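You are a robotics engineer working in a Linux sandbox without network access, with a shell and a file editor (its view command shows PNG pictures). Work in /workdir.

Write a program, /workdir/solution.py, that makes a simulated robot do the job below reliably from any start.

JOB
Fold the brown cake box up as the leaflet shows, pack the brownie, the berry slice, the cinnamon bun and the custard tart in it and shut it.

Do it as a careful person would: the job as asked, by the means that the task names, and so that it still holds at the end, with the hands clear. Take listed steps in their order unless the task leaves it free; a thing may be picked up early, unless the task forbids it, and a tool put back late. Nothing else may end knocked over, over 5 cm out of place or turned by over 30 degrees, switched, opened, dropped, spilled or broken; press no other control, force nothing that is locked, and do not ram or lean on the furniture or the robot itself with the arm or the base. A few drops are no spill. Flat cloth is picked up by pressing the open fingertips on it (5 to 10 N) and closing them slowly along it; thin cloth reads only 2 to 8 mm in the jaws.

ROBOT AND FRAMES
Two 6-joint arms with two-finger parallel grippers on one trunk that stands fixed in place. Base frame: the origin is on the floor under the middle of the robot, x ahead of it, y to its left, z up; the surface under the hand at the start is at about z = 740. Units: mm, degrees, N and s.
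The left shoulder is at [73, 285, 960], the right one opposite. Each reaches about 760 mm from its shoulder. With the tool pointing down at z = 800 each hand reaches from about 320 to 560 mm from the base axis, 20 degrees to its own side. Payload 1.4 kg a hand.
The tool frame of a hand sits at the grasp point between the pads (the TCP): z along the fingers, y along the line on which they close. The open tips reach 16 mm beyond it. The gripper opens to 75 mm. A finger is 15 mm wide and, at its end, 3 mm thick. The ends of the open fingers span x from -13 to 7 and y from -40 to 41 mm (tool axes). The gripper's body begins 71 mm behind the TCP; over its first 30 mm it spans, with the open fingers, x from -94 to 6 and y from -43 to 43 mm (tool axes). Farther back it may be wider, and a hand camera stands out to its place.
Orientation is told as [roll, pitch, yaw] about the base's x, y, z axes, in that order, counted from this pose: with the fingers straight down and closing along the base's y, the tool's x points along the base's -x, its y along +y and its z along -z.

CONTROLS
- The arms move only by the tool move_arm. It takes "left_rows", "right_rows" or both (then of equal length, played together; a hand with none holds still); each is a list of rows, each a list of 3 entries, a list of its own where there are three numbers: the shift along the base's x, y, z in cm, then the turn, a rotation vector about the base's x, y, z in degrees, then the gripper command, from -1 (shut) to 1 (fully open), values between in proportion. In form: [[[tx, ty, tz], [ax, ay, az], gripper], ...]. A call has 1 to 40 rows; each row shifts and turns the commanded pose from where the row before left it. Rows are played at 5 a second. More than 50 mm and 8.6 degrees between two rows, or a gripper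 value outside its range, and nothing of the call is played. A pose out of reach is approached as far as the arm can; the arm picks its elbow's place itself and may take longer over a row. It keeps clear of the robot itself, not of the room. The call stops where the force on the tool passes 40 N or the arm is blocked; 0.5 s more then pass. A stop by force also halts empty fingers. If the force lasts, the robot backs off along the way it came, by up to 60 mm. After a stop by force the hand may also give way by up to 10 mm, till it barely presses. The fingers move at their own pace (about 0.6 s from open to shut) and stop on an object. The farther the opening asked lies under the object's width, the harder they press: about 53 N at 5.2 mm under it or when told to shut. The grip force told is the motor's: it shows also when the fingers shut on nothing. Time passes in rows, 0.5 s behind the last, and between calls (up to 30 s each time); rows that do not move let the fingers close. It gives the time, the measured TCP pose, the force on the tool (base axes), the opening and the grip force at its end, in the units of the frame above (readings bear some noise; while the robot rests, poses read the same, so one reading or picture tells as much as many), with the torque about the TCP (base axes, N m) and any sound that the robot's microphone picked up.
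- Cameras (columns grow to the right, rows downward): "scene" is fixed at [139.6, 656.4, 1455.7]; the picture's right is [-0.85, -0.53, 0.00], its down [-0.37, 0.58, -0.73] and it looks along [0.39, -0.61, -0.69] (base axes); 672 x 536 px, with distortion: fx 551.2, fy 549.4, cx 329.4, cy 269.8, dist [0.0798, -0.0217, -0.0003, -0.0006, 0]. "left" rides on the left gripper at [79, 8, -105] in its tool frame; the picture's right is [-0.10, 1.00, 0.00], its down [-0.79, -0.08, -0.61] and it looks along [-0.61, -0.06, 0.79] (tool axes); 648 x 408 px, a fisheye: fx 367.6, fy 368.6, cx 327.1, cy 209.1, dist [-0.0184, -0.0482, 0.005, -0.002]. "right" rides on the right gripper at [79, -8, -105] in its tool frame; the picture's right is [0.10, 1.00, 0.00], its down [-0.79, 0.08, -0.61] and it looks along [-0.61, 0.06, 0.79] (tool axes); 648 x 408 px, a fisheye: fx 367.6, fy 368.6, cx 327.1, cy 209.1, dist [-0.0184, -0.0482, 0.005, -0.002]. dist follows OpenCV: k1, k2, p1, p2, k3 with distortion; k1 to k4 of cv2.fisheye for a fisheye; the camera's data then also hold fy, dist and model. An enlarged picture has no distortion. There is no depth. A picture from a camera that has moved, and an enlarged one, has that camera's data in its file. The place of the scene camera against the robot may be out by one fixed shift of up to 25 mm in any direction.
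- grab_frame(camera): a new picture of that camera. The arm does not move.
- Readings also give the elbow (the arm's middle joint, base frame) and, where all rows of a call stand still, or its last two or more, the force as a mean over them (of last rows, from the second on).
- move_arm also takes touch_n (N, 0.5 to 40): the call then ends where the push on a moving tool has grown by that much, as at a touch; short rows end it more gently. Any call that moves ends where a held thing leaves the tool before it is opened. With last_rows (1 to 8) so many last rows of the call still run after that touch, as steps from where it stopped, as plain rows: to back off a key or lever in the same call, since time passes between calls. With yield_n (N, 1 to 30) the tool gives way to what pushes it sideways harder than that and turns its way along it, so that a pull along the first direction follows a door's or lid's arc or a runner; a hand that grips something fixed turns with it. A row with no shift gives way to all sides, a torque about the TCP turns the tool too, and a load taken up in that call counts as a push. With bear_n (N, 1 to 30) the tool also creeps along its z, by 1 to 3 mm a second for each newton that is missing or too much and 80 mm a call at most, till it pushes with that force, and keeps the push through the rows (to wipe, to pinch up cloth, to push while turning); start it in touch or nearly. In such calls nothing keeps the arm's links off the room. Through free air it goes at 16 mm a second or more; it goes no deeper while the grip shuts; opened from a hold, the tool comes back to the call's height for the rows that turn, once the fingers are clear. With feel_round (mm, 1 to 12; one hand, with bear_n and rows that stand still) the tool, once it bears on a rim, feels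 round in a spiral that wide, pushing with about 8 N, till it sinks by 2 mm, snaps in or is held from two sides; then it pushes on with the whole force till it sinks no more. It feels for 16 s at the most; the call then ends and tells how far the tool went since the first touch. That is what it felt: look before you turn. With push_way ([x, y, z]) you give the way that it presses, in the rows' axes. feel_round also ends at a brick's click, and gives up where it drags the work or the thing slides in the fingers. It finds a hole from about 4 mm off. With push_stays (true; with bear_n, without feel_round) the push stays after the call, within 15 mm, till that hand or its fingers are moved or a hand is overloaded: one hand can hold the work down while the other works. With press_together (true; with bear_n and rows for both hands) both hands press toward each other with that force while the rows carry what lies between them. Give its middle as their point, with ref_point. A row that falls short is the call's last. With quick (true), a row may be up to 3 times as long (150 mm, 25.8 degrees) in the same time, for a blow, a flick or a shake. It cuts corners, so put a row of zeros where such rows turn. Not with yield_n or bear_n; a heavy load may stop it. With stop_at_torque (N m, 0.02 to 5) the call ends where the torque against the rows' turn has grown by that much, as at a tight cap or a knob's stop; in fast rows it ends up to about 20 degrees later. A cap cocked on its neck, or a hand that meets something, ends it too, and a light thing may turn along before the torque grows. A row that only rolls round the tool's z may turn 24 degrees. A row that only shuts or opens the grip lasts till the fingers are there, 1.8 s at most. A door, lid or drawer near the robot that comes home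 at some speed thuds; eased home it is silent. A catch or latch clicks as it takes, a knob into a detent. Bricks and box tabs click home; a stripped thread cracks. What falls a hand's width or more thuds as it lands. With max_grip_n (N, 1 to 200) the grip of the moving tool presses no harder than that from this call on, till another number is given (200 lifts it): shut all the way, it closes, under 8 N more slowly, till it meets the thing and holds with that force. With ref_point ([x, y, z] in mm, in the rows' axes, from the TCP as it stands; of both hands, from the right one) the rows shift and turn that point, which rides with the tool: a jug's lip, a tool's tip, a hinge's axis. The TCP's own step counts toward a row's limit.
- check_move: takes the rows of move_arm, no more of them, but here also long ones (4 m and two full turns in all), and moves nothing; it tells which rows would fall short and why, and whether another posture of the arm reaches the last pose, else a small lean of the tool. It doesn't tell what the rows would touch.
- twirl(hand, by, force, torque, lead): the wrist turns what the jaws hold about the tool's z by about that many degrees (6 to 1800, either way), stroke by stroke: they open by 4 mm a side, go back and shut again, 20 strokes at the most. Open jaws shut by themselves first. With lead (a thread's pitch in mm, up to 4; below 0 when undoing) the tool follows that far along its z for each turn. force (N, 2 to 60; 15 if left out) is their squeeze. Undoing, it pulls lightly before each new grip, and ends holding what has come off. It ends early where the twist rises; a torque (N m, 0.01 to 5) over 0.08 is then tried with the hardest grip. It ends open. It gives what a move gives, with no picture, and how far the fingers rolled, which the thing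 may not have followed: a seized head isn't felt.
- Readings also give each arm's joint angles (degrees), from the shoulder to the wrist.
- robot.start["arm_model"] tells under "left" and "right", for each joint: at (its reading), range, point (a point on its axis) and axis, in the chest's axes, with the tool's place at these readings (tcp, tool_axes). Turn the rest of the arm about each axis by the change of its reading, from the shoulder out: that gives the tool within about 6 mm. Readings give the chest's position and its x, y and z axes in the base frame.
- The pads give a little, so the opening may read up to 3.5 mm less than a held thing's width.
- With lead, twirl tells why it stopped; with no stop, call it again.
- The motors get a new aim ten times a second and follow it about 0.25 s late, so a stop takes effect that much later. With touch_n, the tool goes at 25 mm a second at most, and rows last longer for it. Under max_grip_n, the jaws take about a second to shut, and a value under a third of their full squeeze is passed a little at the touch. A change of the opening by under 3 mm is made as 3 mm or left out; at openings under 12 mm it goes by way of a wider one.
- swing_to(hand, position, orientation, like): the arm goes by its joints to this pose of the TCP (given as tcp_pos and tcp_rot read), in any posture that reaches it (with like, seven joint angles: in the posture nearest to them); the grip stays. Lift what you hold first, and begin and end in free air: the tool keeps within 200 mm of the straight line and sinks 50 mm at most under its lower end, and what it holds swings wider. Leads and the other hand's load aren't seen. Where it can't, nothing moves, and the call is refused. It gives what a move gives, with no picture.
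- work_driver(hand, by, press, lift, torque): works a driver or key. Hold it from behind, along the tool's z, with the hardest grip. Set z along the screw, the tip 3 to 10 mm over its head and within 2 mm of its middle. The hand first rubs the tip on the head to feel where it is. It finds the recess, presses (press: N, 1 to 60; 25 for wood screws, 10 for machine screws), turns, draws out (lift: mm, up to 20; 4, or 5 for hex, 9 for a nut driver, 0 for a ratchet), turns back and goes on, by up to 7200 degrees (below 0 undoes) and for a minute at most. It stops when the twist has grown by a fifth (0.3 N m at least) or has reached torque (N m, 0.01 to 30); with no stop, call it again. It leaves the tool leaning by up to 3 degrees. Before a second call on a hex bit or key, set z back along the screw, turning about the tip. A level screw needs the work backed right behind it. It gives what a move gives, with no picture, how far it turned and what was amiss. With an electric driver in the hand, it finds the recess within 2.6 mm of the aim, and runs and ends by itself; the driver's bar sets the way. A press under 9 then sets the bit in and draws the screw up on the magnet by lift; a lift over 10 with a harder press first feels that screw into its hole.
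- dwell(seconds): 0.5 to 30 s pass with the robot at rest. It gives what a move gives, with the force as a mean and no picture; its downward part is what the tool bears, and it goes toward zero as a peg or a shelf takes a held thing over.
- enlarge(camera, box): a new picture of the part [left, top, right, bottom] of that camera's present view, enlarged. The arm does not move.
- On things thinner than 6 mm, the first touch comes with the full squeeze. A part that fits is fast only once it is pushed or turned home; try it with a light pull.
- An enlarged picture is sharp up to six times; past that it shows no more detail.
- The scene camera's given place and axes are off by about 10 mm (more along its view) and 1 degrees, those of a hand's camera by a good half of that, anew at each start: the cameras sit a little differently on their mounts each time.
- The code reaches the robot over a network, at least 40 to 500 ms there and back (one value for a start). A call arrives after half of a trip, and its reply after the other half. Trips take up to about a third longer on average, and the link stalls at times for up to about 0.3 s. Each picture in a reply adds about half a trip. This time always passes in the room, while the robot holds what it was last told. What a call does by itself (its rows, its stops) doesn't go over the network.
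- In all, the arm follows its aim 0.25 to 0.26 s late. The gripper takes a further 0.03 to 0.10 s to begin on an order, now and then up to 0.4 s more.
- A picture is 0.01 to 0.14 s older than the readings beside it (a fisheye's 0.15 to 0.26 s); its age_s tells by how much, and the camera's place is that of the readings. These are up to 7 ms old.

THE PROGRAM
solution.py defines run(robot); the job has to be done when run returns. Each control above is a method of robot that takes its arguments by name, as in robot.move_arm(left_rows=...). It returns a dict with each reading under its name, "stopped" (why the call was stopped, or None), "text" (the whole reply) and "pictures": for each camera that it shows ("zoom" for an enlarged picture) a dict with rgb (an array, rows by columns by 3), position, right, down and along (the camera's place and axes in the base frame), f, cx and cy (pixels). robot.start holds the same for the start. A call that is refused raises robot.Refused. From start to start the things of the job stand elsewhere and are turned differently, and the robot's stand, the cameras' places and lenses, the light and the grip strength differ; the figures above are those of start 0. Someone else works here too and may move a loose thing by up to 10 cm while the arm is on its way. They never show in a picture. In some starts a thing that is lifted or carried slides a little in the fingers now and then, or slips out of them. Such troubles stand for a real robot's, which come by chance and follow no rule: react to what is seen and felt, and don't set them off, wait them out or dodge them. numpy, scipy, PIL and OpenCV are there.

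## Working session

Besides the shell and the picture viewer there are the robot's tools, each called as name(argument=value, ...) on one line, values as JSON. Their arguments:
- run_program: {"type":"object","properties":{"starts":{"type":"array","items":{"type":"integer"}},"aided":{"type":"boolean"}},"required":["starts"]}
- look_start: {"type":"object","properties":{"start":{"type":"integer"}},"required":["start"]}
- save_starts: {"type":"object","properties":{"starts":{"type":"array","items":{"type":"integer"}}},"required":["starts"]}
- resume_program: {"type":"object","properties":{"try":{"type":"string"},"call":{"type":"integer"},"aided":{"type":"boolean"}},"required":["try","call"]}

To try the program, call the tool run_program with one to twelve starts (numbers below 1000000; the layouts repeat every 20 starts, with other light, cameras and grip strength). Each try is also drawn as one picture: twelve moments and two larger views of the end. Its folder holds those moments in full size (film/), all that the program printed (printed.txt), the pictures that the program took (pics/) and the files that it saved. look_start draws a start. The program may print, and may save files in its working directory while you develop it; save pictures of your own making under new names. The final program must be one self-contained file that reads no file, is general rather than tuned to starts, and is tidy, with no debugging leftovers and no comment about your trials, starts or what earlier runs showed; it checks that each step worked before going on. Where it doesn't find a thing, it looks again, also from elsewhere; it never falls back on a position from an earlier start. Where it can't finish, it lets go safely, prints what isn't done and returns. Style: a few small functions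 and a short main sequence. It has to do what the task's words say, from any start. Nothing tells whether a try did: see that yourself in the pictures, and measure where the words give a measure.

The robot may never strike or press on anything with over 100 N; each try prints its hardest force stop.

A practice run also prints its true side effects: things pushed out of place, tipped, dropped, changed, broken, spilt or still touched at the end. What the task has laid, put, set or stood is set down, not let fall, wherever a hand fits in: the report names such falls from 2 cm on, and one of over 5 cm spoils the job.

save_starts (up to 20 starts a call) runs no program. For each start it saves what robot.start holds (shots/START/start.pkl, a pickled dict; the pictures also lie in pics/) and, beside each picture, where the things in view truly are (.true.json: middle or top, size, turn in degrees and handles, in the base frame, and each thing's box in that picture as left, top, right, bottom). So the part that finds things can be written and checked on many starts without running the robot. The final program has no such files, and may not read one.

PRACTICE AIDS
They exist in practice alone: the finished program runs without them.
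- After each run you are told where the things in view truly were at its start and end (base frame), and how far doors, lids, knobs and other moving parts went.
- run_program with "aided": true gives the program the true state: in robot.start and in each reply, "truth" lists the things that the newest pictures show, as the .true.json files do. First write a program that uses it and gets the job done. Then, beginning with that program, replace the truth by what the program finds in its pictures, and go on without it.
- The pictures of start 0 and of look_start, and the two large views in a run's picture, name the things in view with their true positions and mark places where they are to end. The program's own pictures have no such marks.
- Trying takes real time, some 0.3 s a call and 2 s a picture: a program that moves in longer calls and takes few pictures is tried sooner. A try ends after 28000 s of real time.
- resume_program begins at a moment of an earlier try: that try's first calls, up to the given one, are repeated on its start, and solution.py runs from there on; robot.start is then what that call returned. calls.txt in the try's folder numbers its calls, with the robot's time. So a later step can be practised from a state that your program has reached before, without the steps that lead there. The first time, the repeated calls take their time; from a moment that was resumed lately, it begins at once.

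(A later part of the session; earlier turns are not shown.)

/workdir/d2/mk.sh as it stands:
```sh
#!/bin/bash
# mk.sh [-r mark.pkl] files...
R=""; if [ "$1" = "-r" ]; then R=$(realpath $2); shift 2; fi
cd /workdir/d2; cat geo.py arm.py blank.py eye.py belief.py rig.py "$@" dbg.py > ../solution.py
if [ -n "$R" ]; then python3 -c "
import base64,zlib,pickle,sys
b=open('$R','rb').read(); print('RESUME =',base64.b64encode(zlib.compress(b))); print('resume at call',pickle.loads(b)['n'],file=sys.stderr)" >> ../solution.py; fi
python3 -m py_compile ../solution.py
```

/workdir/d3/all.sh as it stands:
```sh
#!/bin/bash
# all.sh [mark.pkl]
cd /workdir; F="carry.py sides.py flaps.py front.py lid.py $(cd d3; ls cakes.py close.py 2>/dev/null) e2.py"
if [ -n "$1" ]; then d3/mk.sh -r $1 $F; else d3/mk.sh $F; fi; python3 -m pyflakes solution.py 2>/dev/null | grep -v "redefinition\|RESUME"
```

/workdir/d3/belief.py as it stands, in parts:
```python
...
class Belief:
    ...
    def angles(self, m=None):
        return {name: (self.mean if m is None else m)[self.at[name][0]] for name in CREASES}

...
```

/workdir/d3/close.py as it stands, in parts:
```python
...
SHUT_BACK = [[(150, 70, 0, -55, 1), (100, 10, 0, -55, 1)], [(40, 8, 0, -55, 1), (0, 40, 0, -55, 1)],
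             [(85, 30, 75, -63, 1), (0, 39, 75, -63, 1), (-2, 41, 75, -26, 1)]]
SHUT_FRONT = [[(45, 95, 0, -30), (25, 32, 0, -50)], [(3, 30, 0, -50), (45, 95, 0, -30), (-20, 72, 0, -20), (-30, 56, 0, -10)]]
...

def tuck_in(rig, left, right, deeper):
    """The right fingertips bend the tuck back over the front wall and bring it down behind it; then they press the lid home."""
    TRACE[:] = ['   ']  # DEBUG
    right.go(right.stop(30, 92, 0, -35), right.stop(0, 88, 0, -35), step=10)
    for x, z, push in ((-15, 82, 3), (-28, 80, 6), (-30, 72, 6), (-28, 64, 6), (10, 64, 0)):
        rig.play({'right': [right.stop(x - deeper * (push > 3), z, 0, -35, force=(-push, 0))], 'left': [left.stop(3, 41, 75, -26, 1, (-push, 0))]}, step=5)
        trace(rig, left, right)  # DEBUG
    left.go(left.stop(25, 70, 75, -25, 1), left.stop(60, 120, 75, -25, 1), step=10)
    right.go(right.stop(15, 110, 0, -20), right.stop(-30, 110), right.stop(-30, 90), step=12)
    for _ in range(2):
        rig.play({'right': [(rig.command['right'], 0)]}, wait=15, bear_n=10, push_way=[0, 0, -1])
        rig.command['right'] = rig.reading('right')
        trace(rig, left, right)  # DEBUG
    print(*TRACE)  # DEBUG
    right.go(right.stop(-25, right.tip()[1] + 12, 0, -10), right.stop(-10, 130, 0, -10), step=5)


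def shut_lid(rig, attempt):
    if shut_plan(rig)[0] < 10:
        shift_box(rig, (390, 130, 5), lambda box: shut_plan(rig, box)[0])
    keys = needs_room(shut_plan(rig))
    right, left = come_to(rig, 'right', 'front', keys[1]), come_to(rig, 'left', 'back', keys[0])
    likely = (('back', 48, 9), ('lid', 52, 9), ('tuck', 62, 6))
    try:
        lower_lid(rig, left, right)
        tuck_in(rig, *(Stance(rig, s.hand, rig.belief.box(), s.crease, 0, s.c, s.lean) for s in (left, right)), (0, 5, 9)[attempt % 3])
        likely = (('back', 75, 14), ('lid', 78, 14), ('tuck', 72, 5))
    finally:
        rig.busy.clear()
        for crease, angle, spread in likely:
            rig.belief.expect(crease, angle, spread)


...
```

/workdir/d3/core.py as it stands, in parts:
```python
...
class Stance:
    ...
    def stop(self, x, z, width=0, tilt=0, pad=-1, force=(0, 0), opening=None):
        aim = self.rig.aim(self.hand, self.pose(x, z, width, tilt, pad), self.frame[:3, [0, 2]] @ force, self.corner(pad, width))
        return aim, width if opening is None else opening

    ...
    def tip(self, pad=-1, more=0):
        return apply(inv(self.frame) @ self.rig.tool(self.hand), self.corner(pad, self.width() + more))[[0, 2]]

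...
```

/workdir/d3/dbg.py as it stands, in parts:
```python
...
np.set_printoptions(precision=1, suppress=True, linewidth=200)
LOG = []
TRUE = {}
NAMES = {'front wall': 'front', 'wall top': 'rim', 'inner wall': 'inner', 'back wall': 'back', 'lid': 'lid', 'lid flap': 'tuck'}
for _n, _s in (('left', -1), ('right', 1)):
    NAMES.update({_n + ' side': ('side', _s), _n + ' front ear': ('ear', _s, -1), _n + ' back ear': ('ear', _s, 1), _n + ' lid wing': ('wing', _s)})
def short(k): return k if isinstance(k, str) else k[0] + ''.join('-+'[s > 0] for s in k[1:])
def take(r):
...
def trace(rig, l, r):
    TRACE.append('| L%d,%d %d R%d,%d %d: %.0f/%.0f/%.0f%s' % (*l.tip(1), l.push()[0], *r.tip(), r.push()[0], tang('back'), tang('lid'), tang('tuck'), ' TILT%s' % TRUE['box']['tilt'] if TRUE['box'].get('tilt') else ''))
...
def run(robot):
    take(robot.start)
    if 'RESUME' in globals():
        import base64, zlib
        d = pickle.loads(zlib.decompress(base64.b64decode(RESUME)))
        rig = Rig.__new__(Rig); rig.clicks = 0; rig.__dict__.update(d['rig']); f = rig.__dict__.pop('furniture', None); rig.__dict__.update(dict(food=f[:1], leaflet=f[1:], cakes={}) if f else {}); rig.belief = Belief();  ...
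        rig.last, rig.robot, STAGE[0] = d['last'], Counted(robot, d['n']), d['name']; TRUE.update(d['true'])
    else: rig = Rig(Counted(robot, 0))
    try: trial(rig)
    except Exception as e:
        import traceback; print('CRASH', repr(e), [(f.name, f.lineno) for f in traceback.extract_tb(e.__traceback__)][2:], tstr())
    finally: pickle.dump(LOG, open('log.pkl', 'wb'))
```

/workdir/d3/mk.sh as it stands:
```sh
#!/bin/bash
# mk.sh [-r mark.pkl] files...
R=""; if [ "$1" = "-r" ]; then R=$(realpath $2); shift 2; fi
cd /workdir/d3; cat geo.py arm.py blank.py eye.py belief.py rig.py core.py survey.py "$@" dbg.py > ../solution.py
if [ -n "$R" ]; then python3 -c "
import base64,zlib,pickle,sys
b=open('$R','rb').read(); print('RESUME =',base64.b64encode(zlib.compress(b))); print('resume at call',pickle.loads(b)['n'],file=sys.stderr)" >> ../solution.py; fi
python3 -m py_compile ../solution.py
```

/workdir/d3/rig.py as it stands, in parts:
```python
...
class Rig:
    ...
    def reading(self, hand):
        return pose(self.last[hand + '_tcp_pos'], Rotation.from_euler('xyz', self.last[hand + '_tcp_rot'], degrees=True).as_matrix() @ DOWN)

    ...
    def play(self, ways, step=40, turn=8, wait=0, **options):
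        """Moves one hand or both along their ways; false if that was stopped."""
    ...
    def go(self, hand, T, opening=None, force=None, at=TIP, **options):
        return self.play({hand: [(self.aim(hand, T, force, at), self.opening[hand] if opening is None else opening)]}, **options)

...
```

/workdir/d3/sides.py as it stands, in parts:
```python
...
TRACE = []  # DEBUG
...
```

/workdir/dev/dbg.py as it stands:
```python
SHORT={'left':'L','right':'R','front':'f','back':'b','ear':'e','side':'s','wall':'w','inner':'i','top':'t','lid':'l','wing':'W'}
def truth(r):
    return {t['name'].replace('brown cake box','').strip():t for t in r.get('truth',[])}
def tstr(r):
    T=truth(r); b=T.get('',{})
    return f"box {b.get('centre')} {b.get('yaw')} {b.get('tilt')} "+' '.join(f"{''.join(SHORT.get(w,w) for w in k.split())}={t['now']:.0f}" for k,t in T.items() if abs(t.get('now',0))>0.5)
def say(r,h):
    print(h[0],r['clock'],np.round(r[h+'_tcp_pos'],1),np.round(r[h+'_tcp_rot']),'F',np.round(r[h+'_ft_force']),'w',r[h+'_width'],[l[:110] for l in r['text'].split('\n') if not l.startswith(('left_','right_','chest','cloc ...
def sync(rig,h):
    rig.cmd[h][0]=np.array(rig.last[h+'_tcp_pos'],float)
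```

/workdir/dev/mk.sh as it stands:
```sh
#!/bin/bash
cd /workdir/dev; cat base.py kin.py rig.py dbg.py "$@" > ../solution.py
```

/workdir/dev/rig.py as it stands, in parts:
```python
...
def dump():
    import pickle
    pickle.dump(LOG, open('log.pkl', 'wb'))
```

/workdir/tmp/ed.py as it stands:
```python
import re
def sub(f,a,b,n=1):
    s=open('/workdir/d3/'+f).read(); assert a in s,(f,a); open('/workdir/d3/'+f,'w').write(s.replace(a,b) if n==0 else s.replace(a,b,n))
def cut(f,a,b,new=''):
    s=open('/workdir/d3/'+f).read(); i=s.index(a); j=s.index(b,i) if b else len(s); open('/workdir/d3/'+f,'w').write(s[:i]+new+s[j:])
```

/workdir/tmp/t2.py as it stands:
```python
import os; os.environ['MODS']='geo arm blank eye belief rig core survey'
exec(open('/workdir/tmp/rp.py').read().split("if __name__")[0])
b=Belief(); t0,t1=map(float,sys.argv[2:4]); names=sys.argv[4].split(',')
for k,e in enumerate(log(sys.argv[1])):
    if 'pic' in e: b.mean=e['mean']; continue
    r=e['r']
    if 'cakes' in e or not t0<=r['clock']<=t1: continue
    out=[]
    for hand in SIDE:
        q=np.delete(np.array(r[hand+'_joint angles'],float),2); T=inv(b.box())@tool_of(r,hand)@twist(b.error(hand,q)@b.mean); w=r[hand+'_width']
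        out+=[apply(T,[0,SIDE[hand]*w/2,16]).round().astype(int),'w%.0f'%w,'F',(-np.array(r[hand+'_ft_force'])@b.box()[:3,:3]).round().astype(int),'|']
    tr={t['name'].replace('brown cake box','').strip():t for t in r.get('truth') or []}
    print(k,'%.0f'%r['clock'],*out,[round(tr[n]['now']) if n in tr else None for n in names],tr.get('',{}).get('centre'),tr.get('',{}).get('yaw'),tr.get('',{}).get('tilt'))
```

View /workdir/runs/081_start25/film.png

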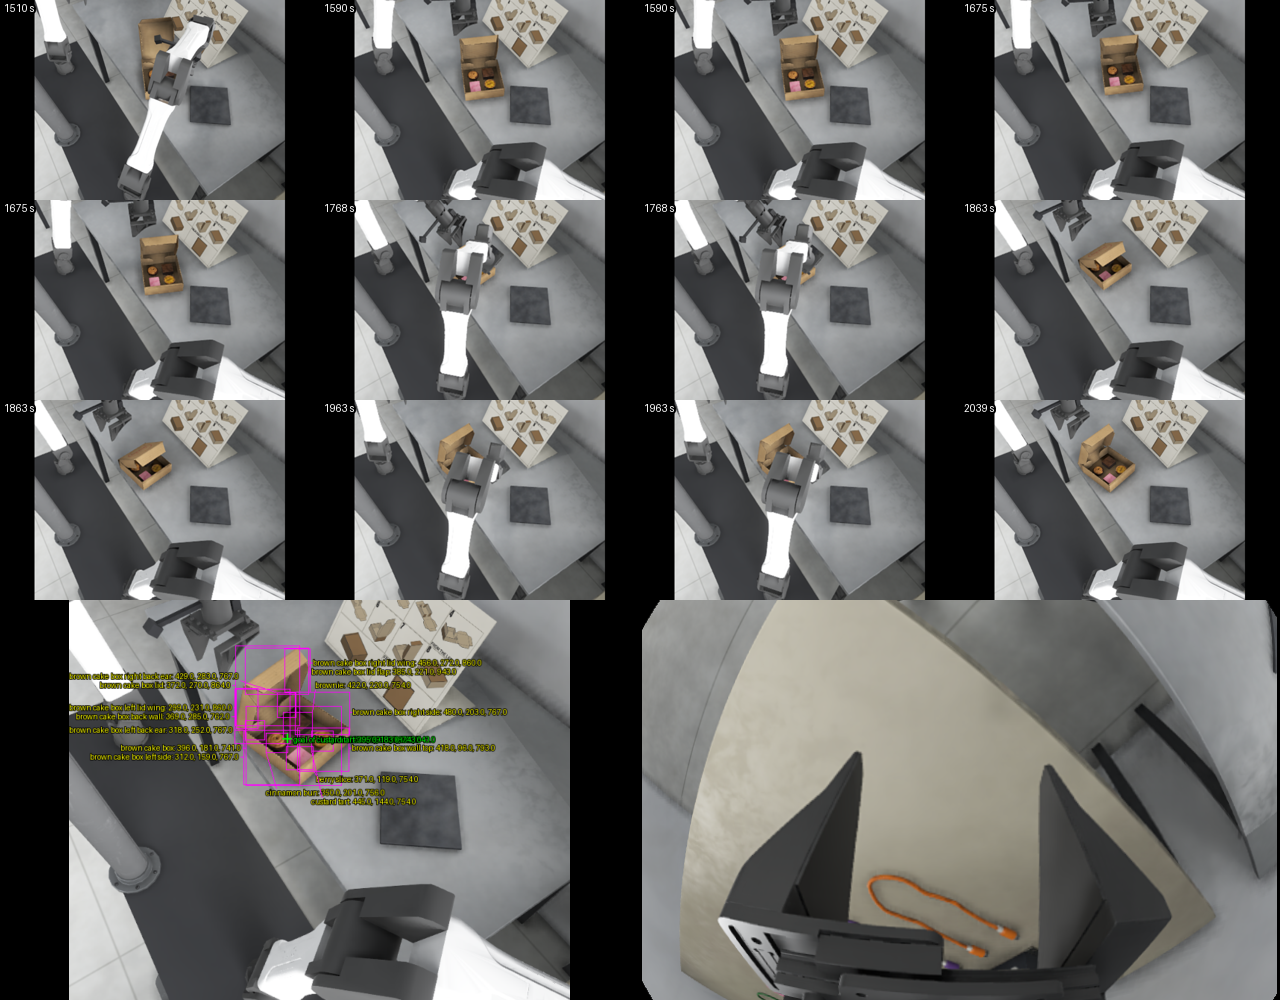

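```bash
cd /workdir; cut -c1-230 runs/066_*/printed.txt | tail -32; python3 tmp/t2.py runs/081_start25 1510 1600 "back wall,lid,lid flap" | tail -24
```

```text
== mark n call 477 867s T[413 138 741 -15.0 back=86 lid=76 ear-+=92 tuck=58 wing-=96 ear++=91 side-=91 rim=85 wing+=95 front=90 inner=94 ear--=90 side+=90 ear+-=90]
 [-18.3  86.1] w0 [-3.8  0.3] T[418 144 741 -17.0 tuck=75]
      back=85.9 lid=76.7 tuck=74.6
 [-29.4  84.8] w0 [-6.8 -2.6] T[421 149 741 -18.0 lid=80 ear-+=90 tuck=83]
      back=86.2 lid=79.5 tuck=83.0
 [-31.5  76.7] w0 [-5.  -1.4] T[421 151 741 -18.0 tuck=96]
      back=86.2 lid=79.1 tuck=96.4
 [-31.8  70. ] w0 [-4.2 -1.8] T[421 151 741 -18.0 tuck=101]
      back=86.4 lid=81.0 tuck=100.6
 [ 9.3 64.7] w0 [1.7 1. ] T[419 149 742 -18.0 lid=82 tuck=92]
      back=86.5 lid=81.8 tuck=91.7
 [-31.6  93.6] w0 [ 0.  -0.2] T[419 149 742 -18.0 ]
      back=86.5 lid=81.8 tuck=91.7
 [-29.9  42.4] w0 [  0.8 -10.9] T[419 149 741 -18.0 lid=94 tuck=85]
      back=87.7 lid=94.5 tuck=85.2
 [-30.   42.3] w0 [ -1.3 -12.1] T[419 149 741 -18.0 ]
      back=87.7 lid=94.6 tuck=85.2
 [-12.1 121.6] w0 [0.1 1.1] T[419 149 742 -18.0 ]
 [649.2 196.4] w75 [-0.3 -0.8] T[419 149 742 -18.0 ]
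      front=89.5 rim=84.7 inner=94.5 back=87.7 lid=94.5 tuck=85.3 side-=91.3 ear--=89.6 ear-+=89.5 wing-=95.5 side+=89.9 ear+-=89.9 ear++=89.5 wing+=94.2
== mark o call 501 905s T[419 149 742 -18.0 ]Traceback (most recent call last):
  File "/workdir/tmp/t2.py", line 4, in <module>
    for k,e in enumerate(log(sys.argv[1])):
                         ~~~^^^^^^^^^^^^^
  File "<string>", line 4, in log
IndexError: list index out of range
```

```bash
cd /workdir; python3 - <<'E'
exec(open('tmp/ed.py').read())
s=open('d3/close.py').read()
a=s.index('def tuck_in'); b=s.index('def shut_lid')
new='''def tuck_in(rig, left, right, deeper):
    """The right fingertips bend the tuck back, the left hand lowers it behind the front wall, and the right one presses the lid home."""
    TRACE[:] = ['   ']  # DEBUG
    slope = 180 - rig.belief.angles()['back'] - rig.belief.angles()['lid']
    high = 29 + 3 * slope
    right.go(right.stop(30, high + 12, 0, -35), right.stop(0, high + 8, 0, -35), step=10)
    for x, z, push, lower in ((-15, high + 2, 3, slope), (-25, high - 2, 5, slope), (-24, 68, 5, 11), (-20, 63, 4, 7), (10, 64, 0, 7), (20, 80, 0, 2)):
        rig.play({'right': [right.stop(x - deeper * (push > 3), z, 0, -35, force=(-push, 0))],
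                  'left': [left.stop(3, 41, 75, slope - lower - 26, 1, (-push, 0))]}, step=5, turn=2)
        trace(rig, left, right)  # DEBUG
    left.go(left.stop(25, 70, 75, -25, 1), left.stop(60, 120, 75, -25, 1), step=10)
    right.go(right.stop(15, 110, 0, -20), right.stop(-30, 110), right.stop(-30, 90), step=12)
    for _ in range(2):
        rig.play({'right': [(rig.command['right'], 0)]}, wait=15, bear_n=10, push_way=[0, 0, -1])
        rig.command['right'] = rig.reading('right')
        trace(rig, left, right)  # DEBUG
    print(*TRACE)  # DEBUG
    right.go(right.stop(-25, right.tip()[1] + 12, 0, -10), right.stop(-10, 130, 0, -10), step=5)


'''
open('d3/close.py','w').write(s[:a]+new+s[b:])
sub('close.py', "(-2, 41, 75, -26, 1)]]", "(-2, 41, 75, -26, 1), (3, 41, 75, -12, 1)]]")
E
d3/all.sh runs/079_start25/mark_g.pkl
```

```text
resume at call 593
```

resume_program(try="runs/079_start25", call=593, aided=true)

```text
start 25: the program ran to its end; ended at 1595 s after 31 calls; force stops 0; side effects: none; picture: runs/082_start25/film.png
truly, at the start (base frame, mm): brown cake box middle [423.0, 241.0, 741.0], turned 2.0 degrees; brownie middle [516.0, -66.0, 759.0], turned -34.0 degrees; brown cake box inside top [423.0, 242.0, 743.0], turned 2.0 degrees; berry slice middle [587.0, -119.0, 759.0], turned -40.0 degrees; cinnamon bun middle [459.0, -141.0, 761.0], turned -17.0 degrees; custard tart middle [531.0, -193.0, 759.0], turned -37.0 degrees; brown cake box left front ear middle [315.0, 120.0, 741.0], turned to -0.0 degrees (shut 90.0, open 0.0); brown cake box left side middle [311.0, 237.0, 741.0], turned to 0.0 degrees (shut 90.0, open 0.0); brown cake box front wall middle [426.0, 123.0, 741.0], turned to -0.0 degrees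 (shut 90.0, open 0.0); brown cake box wall top middle [427.0, 94.0, 741.0], turned to -0.0 degrees (shut 90.0, open 0.0); brown cake box inner wall middle [428.0, 66.0, 741.0], turned to 0.0 degrees (shut 90.0, open 0.0); brown cake box left back ear middle [308.0, 354.0, 741.0], turned to 0.0 degrees (shut 90.0, open 0.0); brown cake box right front ear middle [538.0, 126.0, 741.0], turned to -0.0 degrees (shut 90.0, open 0.0); brown cake box right side middle [535.0, 244.0, 741.0], turned to 0.0 degrees (shut 90.0, open 0.0); brown cake box back wall middle [420.0, 358.0, 741.0], turned to -0.0 degrees (shut 90.0, open 0.0); brown cake box right back ear middle [532.0, 360.0, 741.0], turned to 0.0 degrees (shut 90.0, open 0.0)
truly, at the end (base frame, mm): brown cake box middle [415.0, 96.0, 741.0], turned -24.0 degrees; brown cake box inside top [416.0, 97.0, 743.0], turned -24.0 degrees; brown cake box lid middle [418.0, 102.0, 789.0], turned to 94.5 degrees (shut 90.0, open 0.0); brown cake box left lid wing middle [344.0, 132.0, 769.0], turned to 96.6 degrees (shut 90.0, open 0.0); brown cake box left side middle [336.0, 131.0, 767.0], turned to 91.0 degrees (shut 90.0, open 0.0); brown cake box back wall middle [453.0, 180.0, 767.0], turned to 87.7 degrees (shut 90.0, open 0.0); brown cake box wall top middle [379.0, 15.0, 793.0], turned to 85.5 degrees (shut 90.0, open 0.0); brown cake box inner wall middle [381.0, 18.0, 768.0], turned to 93.7 degrees (shut 90.0, open 0.0); brown cake box lid flap middle [382.0, 23.0, 765.0], turned to 85.3 degrees (shut 90.0, open 0.0); brown cake box front wall middle [378.0, 12.0, 767.0], turned to 89.5 degrees (shut 90.0, open 0.0); brown cake box right side middle [494.0, 61.0, 767.0], turned to 89.6 degrees (shut 90.0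, open 0.0); serving slate middle [524.0, -130.0, 744.0], turned -37.0 degrees; leaflet middle [749.0, 247.0, 873.0], turned -91.0 degrees
truly, parts that move: brown cake box left front ear turns from 90 (shut) to 0 (open) degrees: -0 at the start, -0 to -0 on the way, -0 at the end; brown cake box left side turns from 90 (shut) to 0 (open) degrees: 0 at the start, 0 to 91 on the way, 91 at the end; brown cake box front wall turns from 90 (shut) to 0 (open) degrees: -0 at the start, -0 to 90.4 on the way, 89.5 at the end; brown cake box wall top turns from 90 (shut) to 0 (open) degrees: -0 at the start, -0 to 85.5 on the way, 85.5 at the end; brown cake box inner wall turns from 90 (shut) to 0 (open) degrees: 0 at the start, 0 to 93.7 on the way, 93.7 at the end; brown cake box left back ear turns from 90 (shut) to 0 (open) degrees: 0 at the start, 0 to 92.2 on the way, 89.5 at the end; brown cake box right front ear turns from 90 (shut) to 0 (open) degrees: -0 at the start, -0 to -0 on the way, -0 at the end; brown cake box right side turns from 90 (shut) to 0 (open) degrees: 0 at the start, 0 to 89.6 on the way, 89.6 at the end
== mark g call 593 1510s T[417 93 741 -25.0 rim=86 inner=94 front=90 side+=89 side-=91 ear++=86 ear-+=92 wing+=98 back=16 wing-=97 ear--=90 tuck=60 lid=46 ear+-=90]
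  room 12 (0, 1, 35) (0, -1, 5)
    | L84,32 1 R2,30 -1: 40/53/60 | L-5,39 -4 R3,29 -3: 90/57/60 | L-5,40 -4 R3,29 -3: 90/74/60 | L2,41 0 R3,29 -1: 86/76/60
     front=89/90 rim=82/86 inner=98/94 back=86/86 lid=76/77 tuck=56/60 side-=90/91 ear--=90/90 ear-+=92/91 wing-=95/97 side+=89/89 ear+-=90/90 ear++=86/89 wing+=98/98 
    | L1,42 -2 R-12,85 -4: 86/79/84 | L2,42 -3 R-20,78 -5: 86/80/108 | L2,42 -5 R-21,68 -4: 87/82/112 | L0,43 -4 R-16,60 -4: 88/83/107 | L3,44 0 R11,63 0: 87/85/92 | L2,42 -1 R19,79 0: 87/90/89 | L61,119 0 R-27,47 1: 88/94/85 | L61,119 0 R-27,48 1: 88/94/85
     inner=98/94 lid=94/94 tuck=72/85 
== mark h call 624 1595s T[415 96 741 -24.0 ear++=89 ear-+=90 back=88 tuck=85 lid=94]
```

View /workdir/runs/082_start25/film.png

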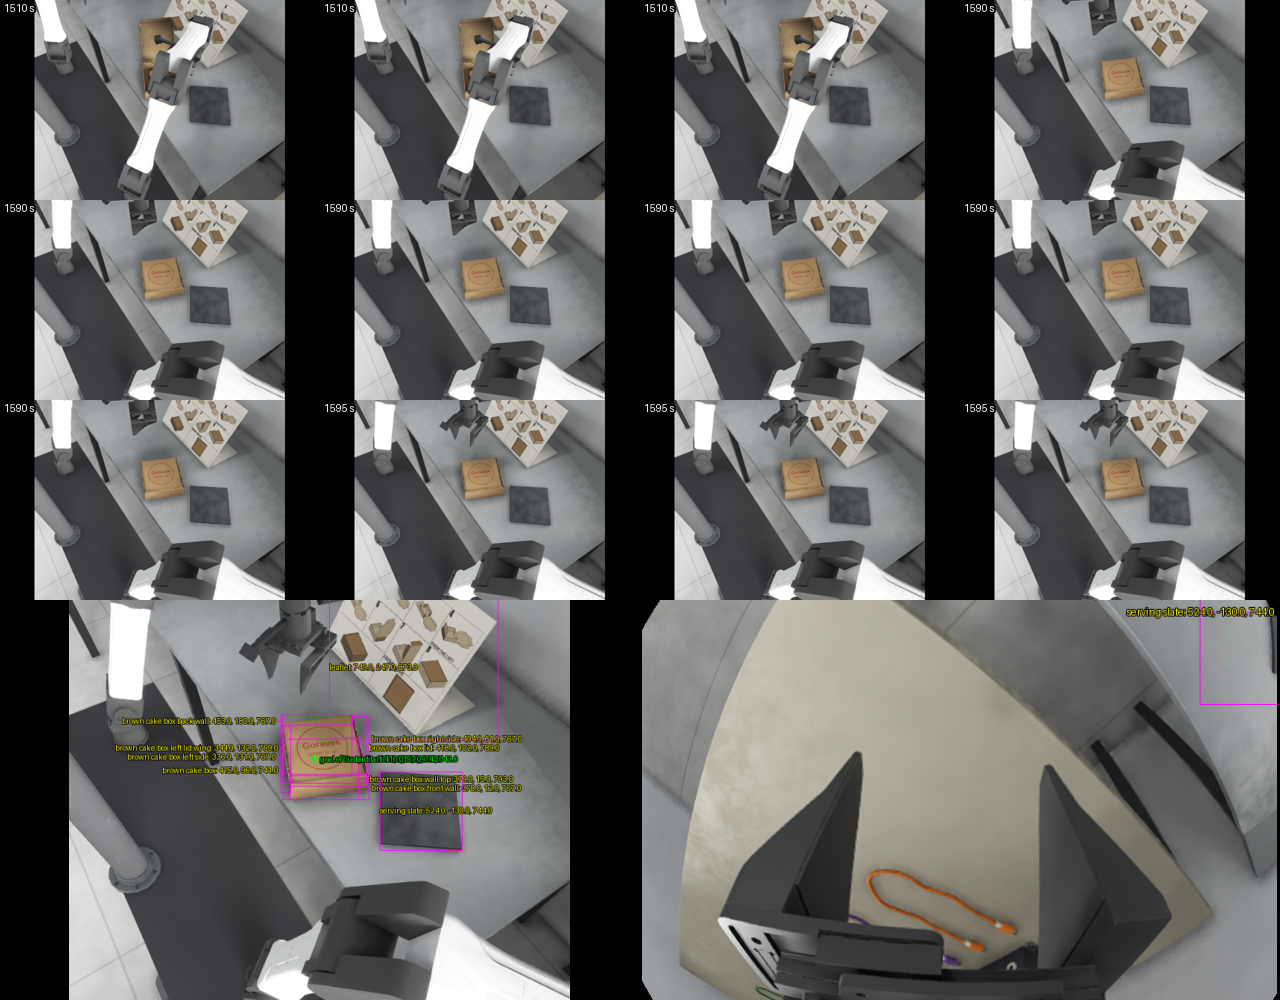

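```bash
cd /workdir; python3 - <<'E'
exec(open('tmp/ed.py').read())
sub('dbg.py', "LOG = []\n", """LOG = []
import builtins
OUT = []
def print(*a):
    OUT.append(' '.join(map(str, a)))
""")
sub('dbg.py', "    finally: pickle.dump(LOG, open('log.pkl', 'wb'))", """    finally:
        pickle.dump(LOG, open('log.pkl', 'wb')); open('trace.txt', 'w').write('\\n'.join(OUT) + '\\n')
        builtins.print(*[' '.join(l.split()[2:6:3]) for l in OUT if l.startswith('==')], '|', sum(l.startswith('Another') for l in OUT), 'retries', *[l[:200] for l in OUT if l.startswith('CRASH')])""")
E
d3/all.sh
```

```text
(no output)
```

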